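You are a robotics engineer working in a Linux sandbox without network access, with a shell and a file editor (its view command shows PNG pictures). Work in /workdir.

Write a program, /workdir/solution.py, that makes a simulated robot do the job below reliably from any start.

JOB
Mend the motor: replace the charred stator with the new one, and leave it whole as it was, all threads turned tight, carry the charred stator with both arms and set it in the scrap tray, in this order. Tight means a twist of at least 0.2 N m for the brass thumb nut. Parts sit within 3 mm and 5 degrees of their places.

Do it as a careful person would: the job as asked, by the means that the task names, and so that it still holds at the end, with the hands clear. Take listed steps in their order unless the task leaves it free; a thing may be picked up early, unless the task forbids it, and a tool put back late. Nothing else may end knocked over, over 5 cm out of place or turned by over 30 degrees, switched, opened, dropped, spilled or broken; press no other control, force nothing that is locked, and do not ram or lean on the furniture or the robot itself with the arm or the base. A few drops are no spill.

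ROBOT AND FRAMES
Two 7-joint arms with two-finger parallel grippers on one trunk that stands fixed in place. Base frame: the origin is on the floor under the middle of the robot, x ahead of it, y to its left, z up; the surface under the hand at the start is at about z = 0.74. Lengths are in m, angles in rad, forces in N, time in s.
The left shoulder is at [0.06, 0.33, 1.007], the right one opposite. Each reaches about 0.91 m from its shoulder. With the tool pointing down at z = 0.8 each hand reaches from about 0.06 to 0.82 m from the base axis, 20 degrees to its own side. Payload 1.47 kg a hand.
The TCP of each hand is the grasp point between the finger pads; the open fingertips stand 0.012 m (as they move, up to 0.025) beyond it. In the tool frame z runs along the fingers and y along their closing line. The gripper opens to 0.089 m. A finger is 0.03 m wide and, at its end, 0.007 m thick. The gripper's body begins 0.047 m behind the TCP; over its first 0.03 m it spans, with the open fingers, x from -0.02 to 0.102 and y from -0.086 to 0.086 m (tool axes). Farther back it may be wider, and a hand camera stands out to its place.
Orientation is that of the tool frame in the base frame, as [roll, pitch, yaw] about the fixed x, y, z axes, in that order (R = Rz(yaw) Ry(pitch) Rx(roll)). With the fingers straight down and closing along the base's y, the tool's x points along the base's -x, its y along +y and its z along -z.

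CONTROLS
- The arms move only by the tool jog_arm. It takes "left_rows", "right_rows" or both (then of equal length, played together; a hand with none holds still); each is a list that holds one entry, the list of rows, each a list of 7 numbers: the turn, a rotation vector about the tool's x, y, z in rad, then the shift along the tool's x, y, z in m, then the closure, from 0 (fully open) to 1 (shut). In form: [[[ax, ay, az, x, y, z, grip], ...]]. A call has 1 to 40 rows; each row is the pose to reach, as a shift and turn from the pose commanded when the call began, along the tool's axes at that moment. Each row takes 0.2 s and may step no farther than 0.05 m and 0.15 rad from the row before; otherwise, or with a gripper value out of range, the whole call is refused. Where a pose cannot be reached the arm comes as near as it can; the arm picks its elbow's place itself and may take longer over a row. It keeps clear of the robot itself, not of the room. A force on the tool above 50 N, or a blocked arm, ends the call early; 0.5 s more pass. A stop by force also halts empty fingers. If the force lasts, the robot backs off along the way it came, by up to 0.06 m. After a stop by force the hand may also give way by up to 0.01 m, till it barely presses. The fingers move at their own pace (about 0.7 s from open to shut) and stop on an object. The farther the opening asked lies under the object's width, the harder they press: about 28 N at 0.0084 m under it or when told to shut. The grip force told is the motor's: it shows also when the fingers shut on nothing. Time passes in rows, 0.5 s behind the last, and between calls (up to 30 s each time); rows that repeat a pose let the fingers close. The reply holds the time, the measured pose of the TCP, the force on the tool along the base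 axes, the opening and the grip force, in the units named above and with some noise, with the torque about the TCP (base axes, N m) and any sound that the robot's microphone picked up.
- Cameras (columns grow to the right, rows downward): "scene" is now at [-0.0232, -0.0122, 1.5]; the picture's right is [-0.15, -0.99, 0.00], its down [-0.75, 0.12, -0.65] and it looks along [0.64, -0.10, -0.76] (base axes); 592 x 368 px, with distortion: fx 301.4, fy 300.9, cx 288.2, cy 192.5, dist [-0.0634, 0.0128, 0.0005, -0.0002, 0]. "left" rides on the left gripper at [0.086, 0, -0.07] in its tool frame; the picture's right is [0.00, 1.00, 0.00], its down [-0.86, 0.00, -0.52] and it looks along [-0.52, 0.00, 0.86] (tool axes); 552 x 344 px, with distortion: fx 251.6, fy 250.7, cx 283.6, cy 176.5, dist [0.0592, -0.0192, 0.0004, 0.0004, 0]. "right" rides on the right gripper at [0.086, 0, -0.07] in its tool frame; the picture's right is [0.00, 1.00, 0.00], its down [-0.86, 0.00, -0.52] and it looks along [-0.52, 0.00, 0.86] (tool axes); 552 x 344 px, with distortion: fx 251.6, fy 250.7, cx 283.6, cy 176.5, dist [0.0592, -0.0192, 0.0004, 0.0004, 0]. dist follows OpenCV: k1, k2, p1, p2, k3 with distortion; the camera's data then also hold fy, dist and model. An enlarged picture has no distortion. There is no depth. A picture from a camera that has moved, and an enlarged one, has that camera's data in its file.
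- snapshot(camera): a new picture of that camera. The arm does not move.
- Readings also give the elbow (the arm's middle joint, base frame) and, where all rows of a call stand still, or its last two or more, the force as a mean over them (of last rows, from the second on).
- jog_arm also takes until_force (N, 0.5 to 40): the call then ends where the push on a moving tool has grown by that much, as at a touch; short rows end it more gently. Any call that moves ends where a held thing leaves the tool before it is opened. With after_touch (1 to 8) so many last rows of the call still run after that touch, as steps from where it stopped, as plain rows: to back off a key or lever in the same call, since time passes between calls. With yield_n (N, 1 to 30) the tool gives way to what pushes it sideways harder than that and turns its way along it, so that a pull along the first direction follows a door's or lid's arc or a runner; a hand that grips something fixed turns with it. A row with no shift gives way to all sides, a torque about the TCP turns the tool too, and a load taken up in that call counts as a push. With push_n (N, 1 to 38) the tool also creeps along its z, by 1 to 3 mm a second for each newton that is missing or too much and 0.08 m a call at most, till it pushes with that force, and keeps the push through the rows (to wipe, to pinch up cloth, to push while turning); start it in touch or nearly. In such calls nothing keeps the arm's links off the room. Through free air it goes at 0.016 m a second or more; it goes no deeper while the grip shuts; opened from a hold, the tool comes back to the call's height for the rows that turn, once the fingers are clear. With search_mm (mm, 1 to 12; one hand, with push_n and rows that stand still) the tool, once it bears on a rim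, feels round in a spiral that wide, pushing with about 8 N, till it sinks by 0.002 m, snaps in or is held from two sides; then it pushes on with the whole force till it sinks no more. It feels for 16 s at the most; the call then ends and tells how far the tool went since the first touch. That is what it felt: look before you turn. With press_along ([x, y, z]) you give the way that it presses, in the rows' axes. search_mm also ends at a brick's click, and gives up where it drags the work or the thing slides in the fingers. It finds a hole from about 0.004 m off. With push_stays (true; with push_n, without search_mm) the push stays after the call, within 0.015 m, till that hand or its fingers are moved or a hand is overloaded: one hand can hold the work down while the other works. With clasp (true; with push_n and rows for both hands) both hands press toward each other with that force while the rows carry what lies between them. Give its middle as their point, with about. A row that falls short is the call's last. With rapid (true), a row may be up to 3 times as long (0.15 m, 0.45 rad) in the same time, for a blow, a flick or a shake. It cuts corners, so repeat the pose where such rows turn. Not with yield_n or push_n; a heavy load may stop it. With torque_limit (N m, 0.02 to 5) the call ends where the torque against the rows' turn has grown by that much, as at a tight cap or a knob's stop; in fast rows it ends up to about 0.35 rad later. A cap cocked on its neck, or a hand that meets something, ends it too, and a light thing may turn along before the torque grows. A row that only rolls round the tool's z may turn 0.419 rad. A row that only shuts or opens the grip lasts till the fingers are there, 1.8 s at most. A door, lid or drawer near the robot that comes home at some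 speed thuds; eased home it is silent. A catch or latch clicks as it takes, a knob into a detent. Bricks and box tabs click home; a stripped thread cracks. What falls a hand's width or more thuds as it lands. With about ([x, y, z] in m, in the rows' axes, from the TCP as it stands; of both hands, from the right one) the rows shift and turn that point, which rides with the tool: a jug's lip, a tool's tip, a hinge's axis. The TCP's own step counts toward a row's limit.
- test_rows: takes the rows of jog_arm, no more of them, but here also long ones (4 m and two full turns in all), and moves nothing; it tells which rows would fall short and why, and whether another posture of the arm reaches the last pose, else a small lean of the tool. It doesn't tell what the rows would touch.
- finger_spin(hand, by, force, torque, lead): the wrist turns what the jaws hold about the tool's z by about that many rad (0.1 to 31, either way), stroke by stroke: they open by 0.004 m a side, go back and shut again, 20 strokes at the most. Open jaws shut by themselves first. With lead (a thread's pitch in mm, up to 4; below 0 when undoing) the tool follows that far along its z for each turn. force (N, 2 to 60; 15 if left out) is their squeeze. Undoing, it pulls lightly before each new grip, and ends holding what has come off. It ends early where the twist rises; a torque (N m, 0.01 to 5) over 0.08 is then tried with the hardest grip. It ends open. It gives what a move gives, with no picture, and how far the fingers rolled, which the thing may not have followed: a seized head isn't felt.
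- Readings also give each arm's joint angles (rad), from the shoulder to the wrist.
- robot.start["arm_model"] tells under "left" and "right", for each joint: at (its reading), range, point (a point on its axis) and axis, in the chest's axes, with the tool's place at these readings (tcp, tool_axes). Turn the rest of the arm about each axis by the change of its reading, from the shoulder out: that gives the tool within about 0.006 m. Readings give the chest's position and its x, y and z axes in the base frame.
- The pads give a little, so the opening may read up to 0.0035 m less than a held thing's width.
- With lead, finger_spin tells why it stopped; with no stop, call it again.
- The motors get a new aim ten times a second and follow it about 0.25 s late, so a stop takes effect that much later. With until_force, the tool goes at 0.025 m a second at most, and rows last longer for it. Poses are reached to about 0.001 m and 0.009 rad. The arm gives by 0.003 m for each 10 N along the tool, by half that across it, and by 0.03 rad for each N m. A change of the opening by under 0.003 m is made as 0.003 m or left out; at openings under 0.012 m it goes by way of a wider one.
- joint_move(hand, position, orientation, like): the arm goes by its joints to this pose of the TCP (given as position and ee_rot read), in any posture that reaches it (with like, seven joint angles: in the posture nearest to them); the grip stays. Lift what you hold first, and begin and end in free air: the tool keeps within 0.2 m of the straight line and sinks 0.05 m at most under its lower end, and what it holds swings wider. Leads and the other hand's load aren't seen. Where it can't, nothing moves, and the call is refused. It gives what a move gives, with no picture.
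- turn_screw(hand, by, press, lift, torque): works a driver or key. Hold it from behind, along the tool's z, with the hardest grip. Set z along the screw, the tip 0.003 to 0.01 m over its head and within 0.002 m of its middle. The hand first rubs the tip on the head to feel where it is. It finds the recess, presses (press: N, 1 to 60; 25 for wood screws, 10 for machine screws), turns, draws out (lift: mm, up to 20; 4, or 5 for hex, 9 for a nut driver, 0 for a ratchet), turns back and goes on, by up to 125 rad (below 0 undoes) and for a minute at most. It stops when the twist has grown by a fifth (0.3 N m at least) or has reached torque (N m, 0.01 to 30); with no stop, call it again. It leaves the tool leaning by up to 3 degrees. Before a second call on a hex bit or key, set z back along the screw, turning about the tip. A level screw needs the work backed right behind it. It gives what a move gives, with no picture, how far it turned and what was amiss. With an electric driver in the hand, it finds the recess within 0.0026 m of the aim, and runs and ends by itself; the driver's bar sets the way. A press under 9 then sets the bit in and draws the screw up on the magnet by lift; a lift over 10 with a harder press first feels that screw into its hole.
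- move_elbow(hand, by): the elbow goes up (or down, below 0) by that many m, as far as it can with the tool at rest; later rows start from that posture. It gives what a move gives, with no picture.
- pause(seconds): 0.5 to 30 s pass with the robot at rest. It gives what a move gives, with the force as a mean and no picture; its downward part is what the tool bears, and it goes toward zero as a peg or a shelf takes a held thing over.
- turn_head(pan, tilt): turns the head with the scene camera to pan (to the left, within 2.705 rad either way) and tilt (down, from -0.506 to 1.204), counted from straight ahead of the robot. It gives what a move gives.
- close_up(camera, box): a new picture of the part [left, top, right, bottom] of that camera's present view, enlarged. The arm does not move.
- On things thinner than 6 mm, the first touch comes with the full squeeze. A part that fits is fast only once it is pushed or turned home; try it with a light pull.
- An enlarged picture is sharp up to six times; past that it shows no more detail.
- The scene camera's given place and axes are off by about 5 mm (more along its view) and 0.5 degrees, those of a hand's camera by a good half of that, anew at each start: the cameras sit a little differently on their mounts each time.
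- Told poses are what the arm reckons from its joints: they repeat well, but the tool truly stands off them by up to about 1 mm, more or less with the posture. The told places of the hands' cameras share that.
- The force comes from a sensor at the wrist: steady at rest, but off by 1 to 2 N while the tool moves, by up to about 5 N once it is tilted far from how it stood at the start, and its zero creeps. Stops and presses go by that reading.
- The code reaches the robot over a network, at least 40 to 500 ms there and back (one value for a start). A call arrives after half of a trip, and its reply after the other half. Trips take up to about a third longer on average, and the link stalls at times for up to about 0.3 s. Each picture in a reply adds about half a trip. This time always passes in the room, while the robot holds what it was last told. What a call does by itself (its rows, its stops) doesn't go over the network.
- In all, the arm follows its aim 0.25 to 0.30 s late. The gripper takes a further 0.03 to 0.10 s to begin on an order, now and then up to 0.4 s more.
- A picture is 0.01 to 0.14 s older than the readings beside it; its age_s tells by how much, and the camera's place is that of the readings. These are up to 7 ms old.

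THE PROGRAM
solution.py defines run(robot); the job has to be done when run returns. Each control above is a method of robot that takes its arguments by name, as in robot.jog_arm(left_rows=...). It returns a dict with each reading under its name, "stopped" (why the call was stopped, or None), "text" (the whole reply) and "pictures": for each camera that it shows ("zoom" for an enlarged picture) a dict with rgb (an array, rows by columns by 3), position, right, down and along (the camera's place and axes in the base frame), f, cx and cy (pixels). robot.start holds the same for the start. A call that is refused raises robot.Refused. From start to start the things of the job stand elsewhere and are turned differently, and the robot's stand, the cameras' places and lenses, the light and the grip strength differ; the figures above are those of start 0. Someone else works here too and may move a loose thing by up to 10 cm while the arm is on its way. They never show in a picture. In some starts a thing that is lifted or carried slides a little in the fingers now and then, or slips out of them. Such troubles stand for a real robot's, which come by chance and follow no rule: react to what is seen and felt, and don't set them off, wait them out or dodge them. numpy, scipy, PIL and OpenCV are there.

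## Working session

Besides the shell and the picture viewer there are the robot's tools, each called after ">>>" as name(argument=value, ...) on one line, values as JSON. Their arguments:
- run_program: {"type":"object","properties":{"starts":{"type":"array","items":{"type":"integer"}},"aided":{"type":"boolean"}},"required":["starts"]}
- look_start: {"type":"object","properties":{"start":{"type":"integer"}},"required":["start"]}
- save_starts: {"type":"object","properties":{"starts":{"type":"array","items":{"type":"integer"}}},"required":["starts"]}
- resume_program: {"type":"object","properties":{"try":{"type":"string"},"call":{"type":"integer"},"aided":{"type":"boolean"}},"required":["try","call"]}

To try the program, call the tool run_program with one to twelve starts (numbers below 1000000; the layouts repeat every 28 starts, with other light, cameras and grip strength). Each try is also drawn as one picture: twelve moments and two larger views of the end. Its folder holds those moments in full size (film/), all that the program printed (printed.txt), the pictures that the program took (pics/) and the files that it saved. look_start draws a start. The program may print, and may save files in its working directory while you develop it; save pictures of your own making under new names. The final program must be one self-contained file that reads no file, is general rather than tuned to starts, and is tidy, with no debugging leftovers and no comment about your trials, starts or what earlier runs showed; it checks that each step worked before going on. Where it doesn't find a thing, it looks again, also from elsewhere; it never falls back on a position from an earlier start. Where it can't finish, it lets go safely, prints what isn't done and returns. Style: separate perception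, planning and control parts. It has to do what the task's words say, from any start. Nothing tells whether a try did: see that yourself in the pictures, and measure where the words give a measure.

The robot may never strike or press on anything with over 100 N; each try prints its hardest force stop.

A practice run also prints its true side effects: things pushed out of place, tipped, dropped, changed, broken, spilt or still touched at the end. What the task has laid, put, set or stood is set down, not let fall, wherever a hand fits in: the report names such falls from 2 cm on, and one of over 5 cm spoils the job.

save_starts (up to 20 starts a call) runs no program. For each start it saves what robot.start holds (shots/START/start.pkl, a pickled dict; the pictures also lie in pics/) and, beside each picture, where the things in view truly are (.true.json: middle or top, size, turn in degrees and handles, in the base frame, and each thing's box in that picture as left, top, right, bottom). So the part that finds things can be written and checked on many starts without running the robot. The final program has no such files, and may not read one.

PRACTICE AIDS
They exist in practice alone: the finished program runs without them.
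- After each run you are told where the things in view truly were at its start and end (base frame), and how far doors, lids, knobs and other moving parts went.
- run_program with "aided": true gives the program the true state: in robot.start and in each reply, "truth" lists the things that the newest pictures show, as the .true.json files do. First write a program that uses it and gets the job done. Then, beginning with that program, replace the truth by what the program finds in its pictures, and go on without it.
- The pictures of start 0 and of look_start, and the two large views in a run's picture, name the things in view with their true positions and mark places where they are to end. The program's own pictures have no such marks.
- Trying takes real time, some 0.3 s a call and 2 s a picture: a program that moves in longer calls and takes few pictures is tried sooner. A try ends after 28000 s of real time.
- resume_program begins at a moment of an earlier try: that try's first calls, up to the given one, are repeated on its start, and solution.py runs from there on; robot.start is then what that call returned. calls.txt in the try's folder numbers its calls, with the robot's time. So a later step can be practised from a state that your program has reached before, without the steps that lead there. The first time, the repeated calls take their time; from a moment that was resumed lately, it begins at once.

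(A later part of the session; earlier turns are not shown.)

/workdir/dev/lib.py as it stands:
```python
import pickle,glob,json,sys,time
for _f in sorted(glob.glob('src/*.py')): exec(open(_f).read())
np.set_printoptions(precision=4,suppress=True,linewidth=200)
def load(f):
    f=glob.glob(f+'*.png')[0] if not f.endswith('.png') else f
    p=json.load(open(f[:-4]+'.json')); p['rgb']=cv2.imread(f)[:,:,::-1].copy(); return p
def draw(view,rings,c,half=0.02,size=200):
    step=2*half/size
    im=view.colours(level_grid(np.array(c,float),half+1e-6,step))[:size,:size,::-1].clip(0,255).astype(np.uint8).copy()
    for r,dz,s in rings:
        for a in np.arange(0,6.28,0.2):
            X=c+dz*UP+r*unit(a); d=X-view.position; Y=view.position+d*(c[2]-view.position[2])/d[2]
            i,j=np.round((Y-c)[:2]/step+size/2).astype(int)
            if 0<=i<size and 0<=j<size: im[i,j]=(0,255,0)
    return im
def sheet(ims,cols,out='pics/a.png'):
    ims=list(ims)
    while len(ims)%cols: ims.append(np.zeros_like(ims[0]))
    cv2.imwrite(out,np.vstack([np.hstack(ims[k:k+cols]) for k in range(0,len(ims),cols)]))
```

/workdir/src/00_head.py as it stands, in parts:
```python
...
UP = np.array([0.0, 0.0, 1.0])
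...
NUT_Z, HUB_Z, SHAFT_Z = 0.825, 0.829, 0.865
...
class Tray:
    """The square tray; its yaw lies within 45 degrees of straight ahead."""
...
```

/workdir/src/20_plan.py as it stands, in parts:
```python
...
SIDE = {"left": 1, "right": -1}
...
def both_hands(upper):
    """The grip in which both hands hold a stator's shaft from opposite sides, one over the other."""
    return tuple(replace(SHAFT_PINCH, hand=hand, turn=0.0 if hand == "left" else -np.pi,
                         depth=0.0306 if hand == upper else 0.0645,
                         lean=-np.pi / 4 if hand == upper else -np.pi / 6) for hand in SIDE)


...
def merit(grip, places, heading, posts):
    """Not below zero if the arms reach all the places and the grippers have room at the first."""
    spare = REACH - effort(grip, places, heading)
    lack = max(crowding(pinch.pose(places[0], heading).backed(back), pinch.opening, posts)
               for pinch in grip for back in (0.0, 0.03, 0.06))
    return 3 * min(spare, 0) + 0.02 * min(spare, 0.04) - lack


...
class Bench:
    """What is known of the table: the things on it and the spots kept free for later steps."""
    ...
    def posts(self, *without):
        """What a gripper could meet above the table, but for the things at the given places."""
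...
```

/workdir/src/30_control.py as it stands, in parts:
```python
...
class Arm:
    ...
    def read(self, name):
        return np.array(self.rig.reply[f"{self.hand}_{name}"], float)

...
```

```bash
cd /workdir && head -260 src/20_plan.py
```

```text
# ------------------------------------------------------------------------------------------------
# Planning
# ------------------------------------------------------------------------------------------------

SIDE = {"left": 1, "right": -1}
OPEN = 0.089
REACH = 0.628  # from shoulder to wrist, a little short of a straight arm
WRIST_TURN = 2.85  # of the heading, either way from the arm's bearing
TRAVEL_Z = 0.935  # a hand at this height clears all that stands on the table
CAMERA, CAMERA_LEAN = np.array([0.086, 0.0, -0.07]), 0.54  # at this lean it looks straight down
SEARCH = 0.14  # how far from its last place a thing is sought
FREE_SHIFT = 0.03  # what was moved no farther than this needs no putting back

# The gripper's knuckles, body, wrist and camera as balls in the tool frame: x, y, z and a radius
# that takes in the room they should have. LOAD does the same for a small part in the fingers.
GRIPPER = np.array([[0, 0.04, -0.06, 0.037], [0, -0.04, -0.06, 0.037], [0, 0, -0.10, 0.055],
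                    [0, 0, -0.16, 0.06], [0, 0, -0.22, 0.06],
                    [0.05, 0, -0.072, 0.04], [0.085, 0, -0.072, 0.04], [0.085, 0, -0.10, 0.04]])
LOAD = np.array([[0, 0, 0.03, 0.025]])


class Pose:
    """A pose of the tool. The camera stands out toward the heading, the fingers lean that way by
    lean, and roll turns the tool about the fingers' axis. The position may be many points."""

    def __init__(self, position, heading, lean=0.0, roll=0.0):
        self.position, self.angles = np.array(position, float), np.array([heading, lean, roll], float)
        self.axes = Rotation.from_euler("ZYZ", [heading, np.pi - lean, np.pi + roll]).as_matrix()

    def shifted(self, shift):
        return Pose(self.position + shift, *self.angles)

    def backed(self, distance):
        return self.shifted(-distance * self.axes[:, 2])

    def blend(self, other, share):
        return Pose(self.position + share * (other.position - self.position),
                    *(self.angles + share * (other.angles - self.angles)))


def shoulder(hand):
    return np.array([0.06, 0.33 * SIDE[hand], 1.007])


def bearing(hand, points):
    return direction(shoulder(hand), points)


def stretch(hand, pose):
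    """How far the wrist is from the shoulder at this pose; infinite where it cannot turn so far."""
    axis = pose.axes[:, 2]
    way = pose.position - 0.2468 * axis - shoulder(hand)
    length = np.hypot(way @ axis, np.linalg.norm(np.cross(way, axis), axis=-1) - 0.076)
    return np.where(np.abs(pose.angles[0] - bearing(hand, pose.position)) < WRIST_TURN, length, np.inf)


def within_reach(hand, pose, limit=REACH + 0.012):
    """The pose, drawn toward the shoulder if it lies too far out."""
    while limit < stretch(hand, pose) < np.inf:
        pose = pose.shifted(-0.002 * unit(bearing(hand, pose.position)))
    return pose


def clearances(pose, balls, posts):
    """How far each ball's middle is beside and above each post. A post is a row that holds the
    middle of its top and its radius."""
    middles = (pose.position + balls[:, :3] @ pose.axes.T)[:, None]
    return apart(middles, posts[:, :3]) - posts[:, 3], middles[..., 2] - posts[:, 2]


def crowding(pose, opening, posts):
    """How much room the gripper and its open fingers lack among the posts."""
    fingers = [[x, side * (opening / 2 + out), z, 0.005] for x in (-0.015, 0, 0.015) for side in (-1, 1)
               for out, z in ((-0.005, 0.022), (0.007, 0.022), (0.01, 0.0), (0.014, -0.025))]
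    balls = np.vstack([GRIPPER, fingers])
    beside, above = clearances(pose, balls, posts)
    gaps = np.hypot(np.maximum(beside, 0), np.maximum(above, 0)) + np.minimum(np.maximum(beside, above), 0)
    return np.maximum(balls[:, 3:] - gaps, 0).max(0).sum()


def low_way(start, goal, posts):
    """Poses from over the start to over the goal that carry a small part as low as the posts allow,
    so that it would not fall far."""
    length, balls = apart(start.position, goal.position), np.vstack([GRIPPER, LOAD])
    shares = np.linspace(0, 1, 2 + int(max(length / 0.018, np.abs(goal.angles - start.angles).sum() / 0.125)))
    poses, heights = [start.blend(goal, share) for share in shares], []
    posts = np.vstack([posts, [*at_height(start.position, TABLE_Z + 0.012), 1.0]])
    for pose in poses:
        beside, above = clearances(pose, balls, posts)
        heights.append(pose.position[2] + np.max((balls[:, 3:] - above) * (beside < balls[:, 3:]), initial=0))
    heights = np.max(heights - 1.2 * length * np.abs(shares[:, None] - shares), 1)
    return [Pose(at_height(pose.position, z), *pose.angles) for pose, z in zip(poses, heights)]


def look_pose(hand, target, rise=0.0, aside=0.0):
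    """The pose at which the hand's camera looks straight down on the target, or beside it."""
    heading = bearing(hand, target)
    camera = at_height(target, max(target[2] + 0.165, 1.005) + rise) + aside * unit(heading + np.pi / 2)
    pose = Pose(camera, heading, CAMERA_LEAN)
    return within_reach(hand, pose.shifted(-pose.axes @ CAMERA), REACH)


def search_places(guess, motor):
    """Points of the table to look down on for a lost part: where it was, then all round there."""
    middle = at_height(guess, TABLE_Z)
    around = [middle + distance * unit(angle) for distance in (0.1, 0.2) for angle in np.arange(6) * np.pi / 3]
    return [middle] + [place for place in around if -0.22 < place[0] - motor[0] < 0.08]


def calibration_pose(hand, shaft, roll):
    """A pose that points the fingers at the motor, so that it stays in view at any roll."""
    poses = [Pose(at_height(shaft, HUB_Z), bearing(hand, shaft), lean, roll).backed(0.14)
             for lean in np.arange(0.2, 0.75, 0.05)]
    return next((pose for pose in poses if stretch(hand, pose) < REACH), poses[-1])


@dataclass(frozen=True)
class Pinch:
    """How one hand holds a thing of this width, with the fingers down to this depth under its top."""

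    hand: str
    width: float
    depth: float
    lean: float = 0.0
    ahead: float = 0.0  # from the thing's middle to that of the fingertips, along the hand's heading
    turn: float = 0.0  # of the hand's heading from the thing's
    gap: float = 0.006  # between each open finger and the thing

    @property
    def opening(self):
        return self.width + 2 * self.gap

    @property
    def beyond(self):
        """How far the tips of the shut fingers stand beyond the TCP."""
        return np.interp(self.width, [0.025, 0.045, 0.06, OPEN], [0.025, 0.0235, 0.021, 0.0123])

    @property
    def tips(self):
        """The middle of the fingertips from the top: ahead, and up as the imaginary part."""
        return complex(self.ahead, 0.015 * abs(np.sin(self.lean)) - self.depth)

    def pose(self, top, heading):
        heading = heading + self.turn
        tips = top + self.tips.real * unit(heading) + self.tips.imag * UP
        return Pose(tips, heading, self.lean).backed(self.beyond)

    def low_over(self, ground):
        """The top that brings the fingertips just over this point."""
        return ground + (self.depth + 0.005) * UP

    def leaned(self, lean, shift=0.0):
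        """With this lean, and with the fingertips' lower corners brought toward the thing's middle."""
        return replace(self, lean=lean, ahead=shift + 0.015 * np.cos(lean) * np.clip(1.3 * lean, 0, 0.65))

    def pitched(self, by, before, after):
        """Once the hand has pitched the thing by this angle, about a point that lies at before and
        then at after, as the tips are counted."""
        tips, lean = (self.tips - before) * np.exp(1j * by) + after, self.lean + by
        return replace(self, lean=lean, ahead=tips.real, depth=0.015 * abs(np.sin(lean)) - tips.imag)


NUT_PINCH = Pinch("right", 0.0245, 0.0155, gap=0.005)
CARRY_DEPTH = 0.0195  # a nut that is nearly off its thread leaves room for a deeper grip
BEARING_PINCH = Pinch("right", 0.035, 0.009)
COVER_PINCH = Pinch("left", 0.045, 0.018, gap=0.008)
SHAFT_PINCH = Pinch("right", 0.015, 0.04, gap=0.012)
BLOCK_PINCH = Pinch("right", 0.045, 0.0, gap=0.0)
WALL_PINCH = Pinch("left", TRAY_WALL, 0.014, gap=0.0065)


def both_hands(upper):
    """The grip in which both hands hold a stator's shaft from opposite sides, one over the other."""
    return tuple(replace(SHAFT_PINCH, hand=hand, turn=0.0 if hand == "left" else -np.pi,
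                         depth=0.0306 if hand == upper else 0.0645,
                         lean=-np.pi / 4 if hand == upper else -np.pi / 6) for hand in SIDE)


BOTH_HEADINGS = np.radians(np.arange(45, 136, 5))


def effort(grip, places, heading):
    """The greatest stretch of an arm that holds a thing at each of these places in turn."""
    return np.max([stretch(pinch.hand, pinch.pose(top, heading)) for pinch in grip for top in places], 0)


def merit(grip, places, heading, posts):
    """Not below zero if the arms reach all the places and the grippers have room at the first."""
    spare = REACH - effort(grip, places, heading)
    lack = max(crowding(pinch.pose(places[0], heading).backed(back), pinch.opening, posts)
               for pinch in grip for back in (0.0, 0.03, 0.06))
    return 3 * min(spare, 0) + 0.02 * min(spare, 0.04) - lack


def best_heading(grip, places, headings, posts):
    """The best of these headings, and its merit."""
    middle = np.mean(headings)
    heading = max(headings, key=lambda h: merit(grip, places, h, posts) - 1e-5 * abs(h - middle))
    return heading, merit(grip, places, heading, posts)


def all_headings(hand, point):
    return bearing(hand, point) + np.linspace(-2.4, 2.4, 33)


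def free_heading(pinch, places, posts):
    """The best heading for one hand on a round thing, and its merit."""
    return best_heading((pinch,), places, all_headings(pinch.hand, places[0]), posts)


def leaning(pinch, places, headings=None):
    """The pinch with the least lean that reaches all the places, at all the headings if given."""
    for lean in np.arange(0.0, 0.71, 0.05):
        if all(effort((pinch.leaned(lean),), [top], heading) < REACH for top in places
               for heading in headings or [bearing(pinch.hand, top)]):
            break
    return pinch.leaned(lean)


def nearer_hand(point):
    return min(SIDE, key=lambda hand: apart(shoulder(hand), point))


def other_hand(hand):
    return next(other for other in SIDE if other != hand)


def plan_strokes(nut, least=0.85):
    """The pinch that turns this nut, and the least and greatest heading of its strokes."""
    hand = nearer_hand(nut)
    ahead, places = bearing(hand, nut), [at_height(nut, NUT_Z + 0.02)]
    pinch = leaning(replace(NUT_PINCH, hand=hand), places, [ahead - least, ahead + least])
    for half in np.arange(2.4, 0.3, -0.05):
        if max(effort((pinch,), places, ahead + side * half) for side in (-1, 1)) < REACH:
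            break
    half = min(half, 1.0) if pinch.lean else half
    return pinch, ahead - half, ahead + half


@dataclass(frozen=True)
class Pick:
    """A way to move a loose part, counted from its foot: the pinch that takes it and its heading,
    the pinch that sets it down, and the part's axis then, for a hand that heads straight ahead."""

    pinch: Pinch
    heading: float
    after: Pinch
    axis: np.ndarray
    liking: float = 0.0


def righting_picks(nut):
    """Picks that pitch a nut by its head: from its side onto its stem, or from its head onto its side."""
    lying, standing = complex(-0.008, HEAD_RADIUS), complex(0, NUT_HEIGHT - HEAD_HEIGHT / 2)
    for hand in SIDE:
        pinch, ahead = replace(NUT_PINCH, hand=hand, depth=-0.0025, gap=0.007), bearing(hand, nut.foot)
        if nut.lying:
            stem = direction(nut.axis, 0.0)
```

```bash
cd /workdir && tail -n +261 src/20_plan.py; cat dev/t_face.py
```

```text
            for heading, head, lean, shift, by in ((stem, lying, 0.95, 0.004, -1.4),
                                                   (stem + np.pi, -lying.conjugate(), -0.45, -0.004, 1.4)):
                grip = pinch.leaned(lean, head.real + shift)
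                yield Pick(grip, ahead + wrap(heading - ahead), grip.pitched(by, head, standing), UP, 0.004)
        elif not nut.upright:
            grip = pinch.leaned(0.95, 0.004)
            after = grip.pitched(-1.4, complex(0, HEAD_HEIGHT / 2), lying)
            yield from (Pick(grip, heading, after, -unit(0.0), 0.004) for heading in all_headings(hand, nut.foot))


def shifting_picks(part, pinch):
    """Picks that move a part as it lies; one that lies on its side is taken across or along."""
    for hand, lean, shift in product(SIDE, (0.0, 0.35, 0.7), (0.0, -0.007, 0.007)):
        grip, ahead = replace(pinch, hand=hand).leaned(lean, shift), bearing(hand, part.foot)
        liking = -0.001 * lean - 0.1 * abs(shift)
        if part.lying:
            for turn, skew in product(np.arange(4) * np.pi / 2, (0.0, -0.3, 0.3)):
                heading = ahead + wrap(direction(0.0, part.axis) + turn + skew - ahead)
                yield Pick(grip, heading, grip, unit(-turn), liking - 0.003 * abs(skew) - 0.001 * abs(np.sin(turn)))
        else:
            yield from (Pick(grip, heading, grip, part.axis, liking) for heading in all_headings(hand, part.foot))


def plan_pick(name, part, posts, failed):
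    """The best way to right a loose part, or else to move it, but none like those that failed."""
    def worth(pick):
        again = sum(pick.pinch.lean == other.pinch.lean and abs(wrap(pick.heading - other.heading)) < 0.25
                    for other in failed)
        return merit((pick.pinch,), [part.foot], pick.heading, posts) + pick.liking - 0.005 * again

    if name == "bearing":
        pinch = replace(BEARING_PINCH, depth=-0.002)
    elif part.upright:
        pinch = replace(NUT_PINCH, depth=CARRY_DEPTH - NUT_HEIGHT)
    else:
        pinch = replace(NUT_PINCH, width=0.026, depth=-0.0025, gap=0.008)
    return max([*righting_picks(part), *shifting_picks(part, pinch)], key=worth)


def plan_put(pinch, axis, present, foot, posts):
    """The heading at which to set a part down, near the present one, and its merit. A nut that is
    not left upright should be easy to right."""
    def worth(heading):
        now = merit((pinch,), [pinch.low_over(foot)], heading, posts) - 2e-4 * abs(heading - present)
        part = Part(foot, Rotation.from_rotvec(heading * UP).apply(axis))
        if part.upright:
            return now
        return now + max(merit((pick.pinch,), [foot], pick.heading, posts) for pick in righting_picks(part))

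    heading = max(all_headings(pinch.hand, foot)[::2], key=worth)
    return heading, worth(heading)


def plan_carry(start, goal, height, posts):
    """The two-hand grip for a stator's way from start to goal, and its heading at both ends."""
    plans = []
    for upper in SIDE:
        grip = both_hands(upper)
        (first, here), (last, there) = [best_heading(grip, [top, at_height(top, height)], BOTH_HEADINGS, posts)
                                        for top in (start, goal)]
        plans.append((here + there, grip, first, last))
    worth, *plan = max(plans, key=lambda p: p[0])
    if worth < -0.05:
        raise Trouble("the hands cannot both reach the stator's shaft")
    return plan


def plan_standing(hand, top, lean, posts):
    """The pinch and heading that let a leaning shaft swing between the pads, and where its top goes."""
    goal = top + 0.0015 * UP - 0.105 * np.sin(STATOR_LEAN) * unit(lean)
    ahead = bearing(hand, top)
    headings = [ahead + wrap(lean + half - ahead) for half in (0.0, np.pi)]
    pinch = leaning(replace(SHAFT_PINCH, hand=hand, depth=0.028), [top, goal])
    return pinch, best_heading((pinch,), [top, goal], headings, posts)[0], goal


def spiral(step, turns):
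    """Level shifts to feel for a hole with, nearest first."""
    return [np.zeros(3)] + [ring * step * unit(2 * np.pi * k / (6 * ring))
                            for ring in range(1, turns + 1) for k in range(6 * ring)]


STAND_Z = TABLE_Z + STATOR_HEIGHT  # of a stator that stands on the table
SCRAP_Z, COVER_REST_Z = TRAY_FLOOR_Z + STATOR_HEIGHT, TRAY_FLOOR_Z + COVER_HEIGHT
COVER_OFF_Z, BEARING_OFF_Z = SHAFT_Z + 0.016 + COVER_HEIGHT, SHAFT_Z + 0.012 + BEARING_HEIGHT
NUT_LOOSE_Z, NUT_OFF_Z = NUT_Z + LEAD * THREAD_TURN, STUD_Z + 0.018 + NUT_HEIGHT
OVER_MOTOR_Z, OVER_TRAY_Z = STUD_Z + 0.008 + STATOR_HEIGHT, TRAY_RIM_Z + 0.018 + STATOR_HEIGHT


def two_hands_reach(points, low, high, moved=True):
    """Whether both hands reach a stator's shaft at these points, with more to spare if it has yet
    to be moved there."""
    places = [at_height(points, low), at_height(points, high)]
    efforts = [effort(both_hands(upper), places, heading) for upper in SIDE for heading in BOTH_HEADINGS]
    return np.min(efforts, 0) < np.where(moved, REACH - 0.003, REACH + 0.006)


def scrap_place(tray):
    """Where in the tray the stator goes: toward the right arm, which has the longer way."""
    return at_height(tray.middle - 0.02 * tray.axes[1], SCRAP_Z)


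class Bench:
    """What is known of the table: the things on it and the spots kept free for later steps."""

    def __init__(self, motor, stator, tray, depth):
        self.motor, self.yaw, self.tray, self.cover = motor, 0.0, tray, None
        self.depth, self.front = depth, motor[0] - depth  # of the table before the motor; its edge
        self.stators = {"new": stator}  # where the stators are while they are out of the motor
        self.off = {"new"}  # the parts that are off the motor
        self.parked = {}  # where the nuts and the bearing are while they are off and in no hand
        self.kept = {}

    def studs(self):
        """The tops of the studs, or of the nuts that are on them."""
        return [at_height(stud, STUD_Z if index in self.off else NUT_Z)
                for index, stud in enumerate(triad(self.motor, self.yaw, 0.0))]

    def posts(self, *without):
        """What a gripper could meet above the table, but for the things at the given places."""
        if "cover" in self.off:
            motor = [(BEARING_Z if "bearing" not in self.off else FLANGE_Z, 0.018), (RIM_Z, MOTOR_RADIUS)]
        else:
            motor = [(HUB_Z, 0.023), (DOME_Z, DOME_RADIUS), (FLANGE_Z, MOTOR_RADIUS)]
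        posts = [(at_height(self.motor, z), radius) for z, radius in motor + [(SHAFT_Z, 0.008)]]
        posts += [(top, HEAD_RADIUS if top[2] > STUD_Z else 0.004) for top in self.studs()]
        for top in self.stators.values():
            posts += [(top, 0.008), (top - 0.07 * UP, STATOR_RADIUS)]
        posts += [(top, 0.018) for top in self.parked.values()]
        if "new" not in self.stators:
            posts += [(at_height(self.kept["new"], BLOCK_Z), BLOCK_RADIUS)]
        if self.cover is not None:
            posts += [(self.cover, 0.023), (self.cover + (DOME_Z - HUB_Z) * UP, MOTOR_RADIUS)]
        rim = at_height(self.tray.middle, TRAY_RIM_Z)
        posts += [(rim + (TRAY_HALF - 0.01) * side + along * np.cross(UP, side), 0.011)
                  for side in (*self.tray.axes, *-self.tray.axes) for along in np.linspace(-0.1, 0.1, 15)]
        return np.array([[*top, radius] for top, radius in posts if all(apart(top, place) > 0.01 for place in without)])

    def ground(self, point):
        """The height of what a small part at this point rests on."""
        distance = apart(point, self.motor)
        if distance < MOTOR_RADIUS and "cover" in self.off:
            return CORE_Z if distance < STATOR_RADIUS else RIM_Z
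        if distance < MOTOR_RADIUS:
            return DOME_Z if distance < DOME_RADIUS else FLANGE_Z
        return TABLE_Z if self.tray.distance(point) > 0 else TRAY_FLOOR_Z

    def note_loose(self, name, point):
        """A part was let go, or fell, over this point."""
        top = at_height(point, TABLE_Z + height_of(name))
        if name == "cover":
            self.cover = top
        else:
            (self.parked if name in SMALL_PARTS else self.stators)[name] = top

    def stator_z(self, seen):
        """The true height of a stator's top that was seen there."""
        if apart(seen, self.motor) < 0.02:
            return SHAFT_Z
        if self.tray.distance(seen) == 0:
            return SCRAP_Z
        return STAND_Z + BLOCK_LIFT * (seen[2] > STAND_Z + BLOCK_LIFT / 2)

    def is_handy(self, top, pinch):
        """Whether an upright part there is out of the way on the table, and this pinch can take it."""
        clear = all(apart(top, spot) > STATOR_RADIUS + 0.019 for spot in self.kept.values())
        return clear and self.ground(top) == TABLE_Z and free_heading(pinch, [top], self.posts(top))[1] > -0.003

    def note_stud(self, place):
        """The motor stands loose, and work on a nut may turn it a little."""
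        self.yaw += wrap(direction(self.motor, place) - self.yaw, THIRD)

    def on_table(self, points):
        """How far the points lie behind the table's front edge."""
        return points[..., 0] - self.front

    def tray_moves(self, discs):
        """All slides of the tray, along its two axes in turn, that bring it in reach of both hands."""
        ticks = [0.01 * k for k in range(-18, 11) if abs(k) != 1]
        moves = np.array([[a, b] for a in ticks for b in ticks])
        places = np.array([scrap_place(self.tray.slid(legs)) for legs in moves])
        for legs, reached in zip(moves, two_hands_reach(places, SCRAP_Z, OVER_TRAY_Z, moves.any(1))):
            way = [self.tray.slid(legs * share) for share in ((0.5, 0), (1, 0), (1, 0.5), (1, 1))]
            corner = TRAY_HALF * np.abs(self.tray.axes[:, 0]).sum()
            gap = min([min(tray.distance(top) - radius for top, radius in discs) for tray in way]
                      + [self.on_table(tray.middle) - corner + 0.04 for tray in way])
            if reached:
                yield legs, gap

    def plan_tray(self):
        """The slide of the tray, and with it a spot where the charred stator can wait."""
        if "charred" in self.stators:
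            spots = self.stators["charred"][None]
            discs, free = [(self.motor, MOTOR_RADIUS), (spots[0], STATOR_RADIUS)], np.ones(1)
        else:
            spots = level_grid(at_height(self.motor, STAND_Z) + [-0.13, 0.1, 0], 0.15, 0.005).reshape(-1, 3)
            spots = spots[(spots[:, 0] < self.motor[0] - 0.03) & two_hands_reach(spots, STAND_Z, OVER_MOTOR_Z)]
            free = np.minimum(apart(spots, self.motor) - MOTOR_RADIUS - STATOR_RADIUS, self.on_table(spots) - 0.01)
            free = np.minimum(free, apart(spots, self.stators["new"]) - 2 * STATOR_RADIUS - 0.1)
            discs = [(self.motor, MOTOR_RADIUS)]
        plans = []
        for legs, gap in self.tray_moves(discs):
            gaps = np.minimum(free, self.tray.slid(legs).distance(spots) - STATOR_RADIUS)
            best = np.argmax(np.minimum(gaps, 0.025) + 0.002 * spots[:, 1])
            cost = 0.04 * np.linalg.norm(legs) + 0.002 * np.count_nonzero(legs)
            plans.append((min(gap, gaps[best], 0.02) - cost, legs, spots[best]))
        if not plans:
            raise Trouble("the tray cannot be brought in reach of both hands")
        return max(plans, key=lambda plan: plan[0])[1:]

    def plan_stage(self):
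        """The nearest spot at which both hands reach the new stator; its own if they do there."""
        start = self.stators["new"]
        if two_hands_reach(start, start[2], OVER_MOTOR_Z, moved=False):
            return start
        spots = level_grid(start, 0.3, 0.005).reshape(-1, 3)
        reached = two_hands_reach(spots, start[2], OVER_MOTOR_Z)
        discs = [(self.motor, MOTOR_RADIUS + 0.005)] + [(top, 0.018) for top in self.parked.values()]
        discs += [(top, STATOR_RADIUS) for name, top in self.stators.items() if name != "new"]
        gap = self.on_table(spots) - BLOCK_RADIUS
        for share in (0.4, 0.7, 1.0):
            for top, radius in discs:
                gap = np.minimum(gap, apart(start + share * (spots - start), top) - radius - STATOR_RADIUS)
        return spots[np.argmax(np.minimum(gap, 0.015) - 0.1 * apart(spots, start) + reached)]

    def plan_park(self, pinch, axis, present, later):
        """A free spot on the table before the motor, well off its edge, and the heading at which
        this pinch sets a part down there. The later pinch has to be able to take it again."""
        spots = level_grid(at_height(self.motor, TABLE_Z), 0.34, 0.005).reshape(-1, 3)
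        spots = spots[(spots[:, 0] < self.motor[0] - 0.07) & (self.on_table(spots) > 0.028)]
        discs = [(self.motor, MOTOR_RADIUS)] + [(top, 0.008) for top in self.parked.values()]
        discs += [(top, STATOR_RADIUS) for top in (*self.stators.values(), *self.kept.values())]
        gap = np.min([apart(spots, top) - radius for top, radius in discs] + [self.tray.distance(spots)], 0)
        worth = np.minimum(gap, 0.038) + 0.2 * np.minimum(self.on_table(spots), 0.08) - 0.03 * apart(spots, self.motor)
        for hand in {pinch.hand, later.hand}:
            cramped = np.maximum(0.47 - apart(spots, shoulder(hand)), 0)
            worth -= 0.1 * (cramped + np.maximum(-SIDE[hand] * spots[:, 1] - 0.13, 0))
        worth -= gap < 0.025
        posts, plans = self.posts(), []
        while worth.max() > -0.5 or not plans:
            spot = spots[np.argmax(worth)]
            heading, put = plan_put(pinch, axis, present, spot, posts)
            take = free_heading(later, [later.low_over(spot)], posts)[1] if axis[2] > 0.5 else 0.0
            plans.append((min(put, take), spot, heading))
            if min(put, take) > -0.0015:
                break
            worth -= apart(spots, spot) < 0.016
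        return max(plans, key=lambda plan: plan[0])[1:]
exec(open('dev/lib.py').read())
import re
def pic(f):
    p=json.load(open(f[:-4]+'.json')); p['rgb']=cv2.imread(f)[...,::-1].copy(); return p
def face(view, top):
    radii, angles = np.arange(0.012, 0.04, 0.0004), np.arange(360) * np.pi / 180
    pts = top - 0.076 * UP + radii[:, None, None] * np.array([unit(a) for a in angles])
    tones = cv2.GaussianBlur(view.tones(pts), (0, 0), 1.0)
    edges = np.linalg.norm(np.gradient(tones, axis=(0, 1)), axis=(0, 3))
    edges = cv2.GaussianBlur(edges / (edges + 2*np.median(edges)), (0, 0), 1.5)
    a,b=view.project(top)[None,None],view.project(top-.076*UP)[None,None]; px=view.project(pts)
    t=np.clip(((px-a)*(b-a)).sum(-1)/((b-a)**2).sum(),0,1); hid=np.linalg.norm(px-a-t[...,None]*(b-a),axis=-1)<.009/view.pixel_size(top)
    m=view.shows(pts)&~hid
    return (edges - (edges*m).sum(1, keepdims=True)/np.maximum(m.sum(1,keepdims=True),1))*m
ims=[]
for d in sorted(glob.glob('runs/033_start*')):
    L=open(d+'/log.txt').read()
    st=sorted(glob.glob(d+'/state_*.pkl'),key=lambda f:int(re.findall(r'\d+',f)[-1])); 
    if len(st)<10: continue
    S=pickle.load(open(st[6],'rb')); top=S[1]['motor']; mount=S[2]['right']
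    Z=sorted(glob.glob(d+'/pics/*_zoom.png'),key=lambda f:int(re.findall(r'\d+',f)[-1])); G=[]
    for f in Z:
        p=json.load(open(f[:-4]+'.json'))
        if apart(np.array(p['position']),top)<.06 and 1.0<p['position'][2]<1.04:
            v=View(pic(f),mount); o=find_rings(v,SHAFT_END,top,.006) if v.pixel_size(top)<.0002 else None
            if o is not None and cv2.Laplacian(v.picture['rgb'][...,1],cv2.CV_32F).std()>0: G.append((int(re.findall(r'\d+',f)[-1]),v,o))
    # open-motor views have many edges
    rich=[g for g in G if 380<g[0]<700] or [(n,v,o) for n,v,o in G if (np.linalg.norm(np.gradient(cv2.GaussianBlur(v.picture['rgb'][...,1].astype(np.float32),(0,0),2)),axis=0)>1).mean()>.13]
    ns=[n for n,_,_ in rich]; gap=np.argmax(np.diff(ns)>95)+1
    A=sum(face(v,o) for n,v,o in rich[gap-2:gap]); B=sum(face(v,o) for n,v,o in rich[gap:gap+2])
    c=np.fft.irfft((np.fft.rfft(A)*np.conj(np.fft.rfft(B))).sum(0))/np.sqrt((A**2).sum()*(B**2).sum()); k=np.argmax(c)
    second=max(c[i] for i in range(360) if abs(wrap(i-k,360))>15)
    y=re.findall(r'~new stato d \S+ \S+ z0.805 yaw (\S+)',L)
    print(d[9:],ns,'turn',wrap(k,360),f'{c[k]:.2f} {second:.2f}',y[:1]); ims.append(np.repeat(np.clip(np.vstack([A,B])*300+100,0,255).astype(np.uint8)[...,None],3,2))
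sheet(ims,3)
```

```bash
cd /workdir; cat dev/hooks.py; cat dev/rep.sh; cat dev/ed.py
```

```text
# ---- development hooks (not part of the final program) ----
import time, traceback, sys, pickle
class _Log:
    f=None; n=0; job=None; truth={}; last={}
def _v(v,k=1000,d=1): return ' '.join(f'{x*k:.{d}f}' for x in np.ravel(v))
def log(*a):
    if _Log.f is None: _Log.f=open('log.txt','w')
    t=_Log.job.rig.reply.get('t',0) if _Log.job else 0
    print(f'[{_Log.n} t{t:.0f}]',*a,file=_Log.f,flush=True)
def _J(): return ' / '.join(_v(a.read('joint angles'),1,1) for a in _Log.job.rig.arms.values()) if _Log.job else ''
class _Robot:
    def __init__(s,r): s._r=r; s.start=r.start; s.Refused=r.Refused
    def __getattr__(s,name):
        fn=getattr(s._r,name)
        def call(**kw):
            out=fn(**kw); _Log.n+=1
            if out.get('truth'):
                if out.get('pictures'): _Log.truth=out['truth']
                h=_Log.job.hold if _Log.job else None
                for t in out['truth']:
                    c=t.get('centre')
                    if c is None: continue
                    L=_Log.last.setdefault(t['name'],[]); c=np.array(c)
                    if h is not None and apart(h.top,c)<(0.13 if 'tray' in t['name'] else 0.02) and not t.get('tilt',0)>8: L.append(c); continue
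                    if len(L)>=(3 if 'nut' in t['name'] else 2 if 'block' in t['name'] else 1) and min(np.linalg.norm(o-c) for o in L)>0.006:
                        log('JUMP',t['name'][:16].replace('maroon top',''),_v(min(L,key=lambda o:np.linalg.norm(o-c)),1000,0),'->',_v(c,1000,0),'tilt',t.get('tilt')); L.append(c)
                    elif not L or min(np.linalg.norm(o-c) for o in L)>0.006: L.append(c)
            if out.get('sound'): log('SOUND',out['sound'])
            if out.get('stopped') and 'asked' not in out['stopped']: log('STOP',out['stopped'])
            odd=[l for l in out.get('text','').split('\n') if 'short' in l or 'out of reach' in l]
            if odd and name=='jog_arm': log('SHORT',[l[:6]+l[l.find(': row'):][:110] for l in odd],' / '.join(_v(out[h+'_joint angles'],1,1) for h in SIDE))
            if name in ('move_elbow','joint_move'): log(name,kw['hand'][0],_v(out[kw['hand']+'_joint angles'],1,1),'at',_v(out[kw['hand']+'_position'],1000,0),f"dt {out['t']-_Log.job.rig.reply['t']:.1f}")
            return out
        return call
def _near(p):
    T=[t for t in _Log.truth if 'centre' in t or 'top' in t]
    if not T or p is None: return ''
    t=min(T,key=lambda t:apart(t.get('centre',t.get('top')),p)); c=t.get('centre',t.get('top'))
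    return f"~{t['name'][:9]} d {_v((np.array(p)-c)[:2])} z{c[2]} yaw {t.get('yaw')} tilt {t.get('tilt')}"
def _state(h):
    return f'top {_v(h.top)} h {h.heading:.2f} F {_v(h.force,1)} '+' '.join(f"{a.hand[0]}: e {_v(a.position-a.aim.position)} F {_v(a.force,1)} w {a.read('gripper_width')*1000:.1f} g {a.read('grip_force'):.0f}" for a in h.pinches)
def _wrap(cls,name,after):
    fn=getattr(cls,name)
    def w(self,*a,**k):
        try: out=fn(self,*a,**k)
        except Trouble as e:
            log(name,'RAISED',repr(e),_state(self) if cls is Hold else ''); raise
        msg=after(self,out,*a,**k)
        if msg: log(name,msg)
        return out
    setattr(cls,name,w)
_KN={v:k for k,v in list(globals().items()) if isinstance(v,tuple) and k in 'SHAFT_END UPTURNED_NUT NUT STUD HOLE BEARING COVER HOUSING STATOR MOTOR BLOCK'.split()}
_rs=ring_scores; _SC=[]
def ring_scores(view,rings,grid,step):
    s=_rs(view,rings,grid,step); _SC.append(f'{_KN.get(rings,"?")[:3].lower()}{s.max():.2f}'); return s
def _sc():
    s=' '.join(_SC[-8:]); _SC.clear(); return s
_wrap(Job,'stereo',lambda s,o,arm,rings,guess,span,*a:f"{arm.hand[0]} {_KN.get(rings)} {'None' if o is None else _v(o)+' off '+_v(o-guess)} {_near(o)} | {_sc()}")
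_wrap(Job,'find_part',lambda s,o,hand,name:f'{name} foot {_v(o.foot)} axis {_v(o.axis,1,2)} {_near(o.foot)}')
_wrap(Hold,'gauge',lambda s,o,z:'depth '+_v([p.depth for p in s.pinches.values()]))
_pp=plan_pick
def plan_pick(name,part,posts,failed):
    o=_pp(name,part,posts,failed); log('PICK',name,o.pinch.hand,f'lean {o.pinch.lean:.2f}->{o.after.lean:.2f} ahead {o.pinch.ahead*1e3:.1f} h {o.heading:.2f} merit {merit((o.pinch,),[part.foot],o.heading,posts)*1e3:.1f}'); return o
_wrap(Job,'find_tray',lambda s,o:f'{_v(o.middle)} {np.degrees(o.yaw):.1f} {_near(o.middle)}')
_wrap(Job,'true_camera',lambda s,o,hand,**k:f'{hand} mount {_v(s.rig.arms[hand].mount)} motor {_v(s.bench.motor)} yaw {s.bench.yaw:.4f} depth {s.bench.depth:.3f} {_near(s.bench.motor)} | {_sc()}')
_wrap(Hold,'take',lambda s,o:_state(s)+' tare '+_v(s.tare,1)+' lean '+_v([p.lean for p in s.pinches.values()],1,2)+' J '+' / '.join(_v(a.read('joint angles'),1,1) for a in s.pinches))
_wrap(Hold,'lower',lambda s,o,z,*a,**k:f'{z*1000:.1f} {o} '+_state(s))
for _n in ('lift','carry','weigh','twist','comes_free'): _wrap(Hold,_n,lambda s,o,*a,**k:f"{'' if o is None else np.round(float(o),3)} "+_state(s))
_wrap(Hold,'stroke',lambda s,o,*a,**k:s.shut and _state(s)+' M '+_v(next(iter(s.pinches)).read('moment')[2],1,2))
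_ty=triad_yaw
def triad_yaw(centre,guess,points):
    o=_ty(centre,guess,points); log('triad',_v(centre),f'{guess:.4f}',o,[None if p is None else f'{wrap(direction(centre,p)-guess,THIRD):.4f} r{apart(p,centre)*1000:.1f}' for p in points],_sc()); return o
_init=Job.__init__; _steps=Job.steps
def _i(self,robot): _init(self,robot); _Log.job=self
Job.__init__=_i
def _s(self):
    def mk(n,f):
        def g():
            log('=====',n)
            f()
            if self.bench: pickle.dump((_Log.n,{k:(v.middle,v.yaw) if isinstance(v,Tray) else v for k,v in vars(self.bench).items()},{h:a.mount for h,a in self.rig.arms.items()},self.tray_shift,self.block),open(f'state_{_Log.n}.pkl','wb'))
        return n,g
    S=_steps(self)
    return [mk(*x) for x in (globals()['ONLY'](self,S) if 'ONLY' in globals() else S)]
Job.steps=_s
_run=run
def run(robot):
    try: _run(_Robot(robot))
    except Exception as e: log(traceback.format_exc()); print('EXC',repr(e)[:100])
    log('END')
#!/bin/bash
# rep.sh RUN [pattern]: the odd events of each start, in short
for d in /workdir/runs/$1_start*; do echo "--- ${d##*_}: twists $(grep -E '\] twist' $d/log.txt | awk '{printf "%s ",$4}')"
grep -E "${2:-JUMP|RAISED|STOP|SOUND|SHORT|Traceback}" $d/log.txt | sed -e 's/ top .*//' | cut -c1-120 | head -${3:-8}; done
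def edit(p,pairs):
    s=open(p).read()
    for a,b in pairs:
        if isinstance(a,tuple):
            assert s.count(a[0])==1,(p,s.count(a[0]),a[0]); i=s.index(a[0]); j=s.index(a[1],i); s=s[:i]+b+s[j:]
        else:
            assert s.count(a)==1,(p,s.count(a),a); s=s.replace(a,b)
    open(p,'w').write(s)
```

```bash
cd /workdir && ls shots | tr '\n' ' '; python3 - <<'E'
import json,glob
for s in [0,1,2,3,5,9,13]:
    f=glob.glob(f'shots/{s}/**/*scene*.true.json',recursive=True)
    if not f: continue
    T=json.load(open(f[0]))
    T=T if isinstance(T,list) else T.get('things',T)
    print(s,[(t.get('name'),t.get('turn_deg',t.get('turn'))) for t in T])
E
```

```text
0 1 10 11 12 13 14 15 16 17 18 19 2 20 21 22 23 24 25 26 27 3 4 5 6 7 8 9 0 [('new stator', None), ('maroon top cover', None), ('brass thumb nut', None), ('brass thumb nut', None), ('brass thumb nut', None), ('charred stator', None), ('scrap', None), ('scrap tray', None), ('maroon motor housing', None), ('round stator block', None)]
1 [('new stator', None), ('maroon top cover', None), ('brass thumb nut', None), ('brass thumb nut', None), ('brass thumb nut', None), ('charred stator', None), ('scrap', None), ('round stator block', None), ('maroon motor housing', None)]
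2 [('new stator', None), ('maroon top cover', None), ('brass thumb nut', None), ('brass thumb nut', None), ('brass thumb nut', None), ('charred stator', None), ('scrap', None), ('round stator block', None), ('maroon motor housing', None)]
3 [('new stator', None), ('maroon top cover', None), ('brass thumb nut', None), ('brass thumb nut', None), ('brass thumb nut', None), ('charred stator', None), ('scrap', None), ('maroon motor housing', None), ('scrap tray', None)]
5 [('new stator', None), ('maroon top cover', None), ('brass thumb nut', None), ('brass thumb nut', None), ('brass thumb nut', None), ('charred stator', None), ('scrap', None), ('round stator block', None), ('maroon motor housing', None), ('scrap tray', None)]
9 [('new stator', None), ('maroon top cover', None), ('brass thumb nut', None), ('brass thumb nut', None), ('brass thumb nut', None), ('charred stator', None), ('scrap', None)]
13 [('new stator', None), ('maroon top cover', None), ('brass thumb nut', None), ('brass thumb nut', None), ('brass thumb nut', None), ('charred stator', None), ('scrap', None), ('round stator block', None), ('maroon motor housing', None), ('round stator block', None)]
```

```bash
cd /workdir && python3 - <<'E'
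import json,glob
f=glob.glob(f'shots/0/**/*scene*.true.json',recursive=True)
T=json.load(open(f[0]))
T=T if isinstance(T,list) else T.get('things',T)
for t in T: print({k:v for k,v in t.items() if k!='box'})
for s in range(28):
    f=glob.glob(f'shots/{s}/**/*scene*.true.json',recursive=True)
    T=json.load(open(f[0])); T=T if isinstance(T,list) else T.get('things',T)
    d={t['name']:t.get('yaw') for t in T}
    print(s,d.get('new stator'),d.get('charred stator'),d.get('maroon top cover'),end=' | ')
E
grep -hE 'new stato' runs/033_start10/log.txt | tail -3 | cut -c1-200
```

```text
{'name': 'new stator', 'centre': [0.578, -0.356, 0.814], 'size': [0.152, 0.152, 0.12], 'yaw': -82.0, 'tilt': 0, 'foot_top_z': [0.754, 0.874], 'handles': [[0.578, -0.356, 0.849]]}
{'name': 'maroon top cover', 'centre': [0.605, -0.08, 0.811], 'size': [0.196, 0.196, 0.036], 'yaw': -90.0, 'tilt': 0, 'foot_top_z': [0.793, 0.829], 'handles': [[0.605, -0.08, 0.819]]}
{'name': 'brass thumb nut', 'centre': [0.693, -0.08, 0.811], 'size': [0.025, 0.024, 0.028], 'yaw': -90.0, 'tilt': 0, 'foot_top_z': [0.797, 0.825]}
{'name': 'brass thumb nut', 'centre': [0.561, -0.004, 0.811], 'size': [0.025, 0.024, 0.028], 'yaw': -90.0, 'tilt': 0, 'foot_top_z': [0.797, 0.825]}
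{'name': 'brass thumb nut', 'centre': [0.561, -0.156, 0.811], 'size': [0.025, 0.024, 0.028], 'yaw': -90.0, 'tilt': 0, 'foot_top_z': [0.797, 0.825]}
{'name': 'charred stator', 'centre': [0.605, -0.08, 0.805], 'size': [0.152, 0.152, 0.12], 'yaw': -90.0, 'tilt': 0, 'foot_top_z': [0.745, 0.865], 'handles': [[0.605, -0.08, 0.84]]}
{'name': 'scrap', 'top': [0.59, 0.205, 0.744], 'size': [0.214, 0.214], 'yaw': -94.0}
{'name': 'scrap tray', 'centre': [0.59, 0.205, 0.757], 'size': [0.22, 0.22, 0.035], 'yaw': -94.0, 'tilt': 0, 'foot_top_z': [0.74, 0.775]}
{'name': 'maroon motor housing', 'centre': [0.605, -0.08, 0.775], 'size': [0.196, 0.196, 0.071], 'yaw': -90.0, 'tilt': 0, 'foot_top_z': [0.74, 0.811]}
{'name': 'round stator block', 'centre': [0.578, -0.356, 0.755], 'size': [0.09, 0.086, 0.03], 'yaw': -82.0, 'tilt': 0, 'foot_top_z': [0.74, 0.77]}
0 -82.0 -90.0 -90.0 | 1 -114.0 -90.0 -90.0 | 2 -60.0 -90.0 -90.0 | 3 -92.0 -90.0 -90.0 | 4 -117.0 -90.0 -90.0 | 5 -100.0 -90.0 -90.0 | 6 -72.0 -90.0 -90.0 | 7 -73.0 -90.0 -90.0 | 8 -104.0 -90.0 -90.0 | 9 -75.0 -90.0 -90.0 | 10 -106.0 -90.0 -90.0 | 11 -61.0 -90.0 -90.0 | 12 -65.0 -90.0 -90.0 | 13 -85.0 -90.0 -90.0 | 14 -89.0 -90.0 -90.0 | 15 -114.0 -90.0 -90.0 | 16 -77.0 -90.0 -90.0 | 17 -95.0 -90.0 -90.0 | 18 -69.0 -90.0 -90.0 | 19 -107.0 -90.0 -90.0 | 20 -117.0 -90.0 -90.0 | 21 -81.0 -90.0 -90.0 | 22 -75.0 -90.0 -90.0 | 23 -79.0 -90.0 -90.0 | 24 -88.0 -90.0 -90.0 | 25 -113.0 -90.0 -90.0 | 26 -119.0 -90.0 -90.0 | 27 -83.0 -90.0 -90.0 | [454 t836] JUMP new stator 590 -343 875 -> 703 -180 875 tilt 1
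[496 t887] stereo r SHAFT_END 702.2 -180.7 865.0 off -0.6 -0.4 -0.0 ~new stato d -0.8 0.3 z0.805 yaw -109.0 tilt 0 | sha0.87 sha0.84
[868 t1513] stereo r STUD 658.5 -256.3 810.9 off 0.3 -0.2 -0.1 ~new stato d -44.5 -76.3 z0.805 yaw -109.0 tilt 0 | stu0.81 stu0.78
```

```bash
cd /workdir && cat dev/lib.py | head -40; python3 - <<'E'
exec(open('dev/lib.py').read())
for mx in (.605,.655,.705):
  for my in (-.18,-.08,.02):
    top=np.array([mx,my,SHAFT_Z])
    b=Bench(top,np.array([mx,my-.28,.874]),Tray(np.array([mx,my+.28,.74]),0.0),.195); b.kept['new']=b.stators.pop('new'); b.off={0,1,2,'cover','bearing'}
    b.stators['charred']=np.array([mx-.15,my+.13,.86])
    out=[]
    for up in SIDE:
        H=np.radians(np.arange(0,181,5))
        ok=[int(round(np.degrees(h))) for h in H if merit(both_hands(up),[top,top+.006*UP],h,b.posts(top))>-0.003]
        out.append((up,ok[:1],ok[-1:],len(ok)))
    print(mx,my,out)
E
```

```text
import pickle,glob,json,sys,time
for _f in sorted(glob.glob('src/*.py')): exec(open(_f).read())
np.set_printoptions(precision=4,suppress=True,linewidth=200)
def load(f):
    f=glob.glob(f+'*.png')[0] if not f.endswith('.png') else f
    p=json.load(open(f[:-4]+'.json')); p['rgb']=cv2.imread(f)[:,:,::-1].copy(); return p
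def draw(view,rings,c,half=0.02,size=200):
    step=2*half/size
    im=view.colours(level_grid(np.array(c,float),half+1e-6,step))[:size,:size,::-1].clip(0,255).astype(np.uint8).copy()
    for r,dz,s in rings:
        for a in np.arange(0,6.28,0.2):
            X=c+dz*UP+r*unit(a); d=X-view.position; Y=view.position+d*(c[2]-view.position[2])/d[2]
            i,j=np.round((Y-c)[:2]/step+size/2).astype(int)
            if 0<=i<size and 0<=j<size: im[i,j]=(0,255,0)
    return im
def sheet(ims,cols,out='pics/a.png'):
    ims=list(ims)
    while len(ims)%cols: ims.append(np.zeros_like(ims[0]))
    cv2.imwrite(out,np.vstack([np.hstack(ims[k:k+cols]) for k in range(0,len(ims),cols)]))
0.605 -0.18 [('left', [70], [120], 11), ('right', [75], [120], 10)]
0.605 -0.08 [('left', [55], [125], 15), ('right', [55], [125], 15)]
0.605 0.02 [('left', [50], [130], 17), ('right', [50], [130], 17)]
0.655 -0.18 [('left', [85], [120], 8), ('right', [95], [120], 6)]
0.655 -0.08 [('left', [70], [125], 12), ('right', [70], [120], 11)]
0.655 0.02 [('left', [65], [120], 12), ('right', [55], [115], 13)]
0.705 -0.18 [('left', [100], [110], 3), ('right', [], [], 0)]
0.705 -0.08 [('left', [85], [110], 6), ('right', [90], [105], 4)]
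0.705 0.02 [('left', [80], [100], 5), ('right', [75], [100], 6)]
```

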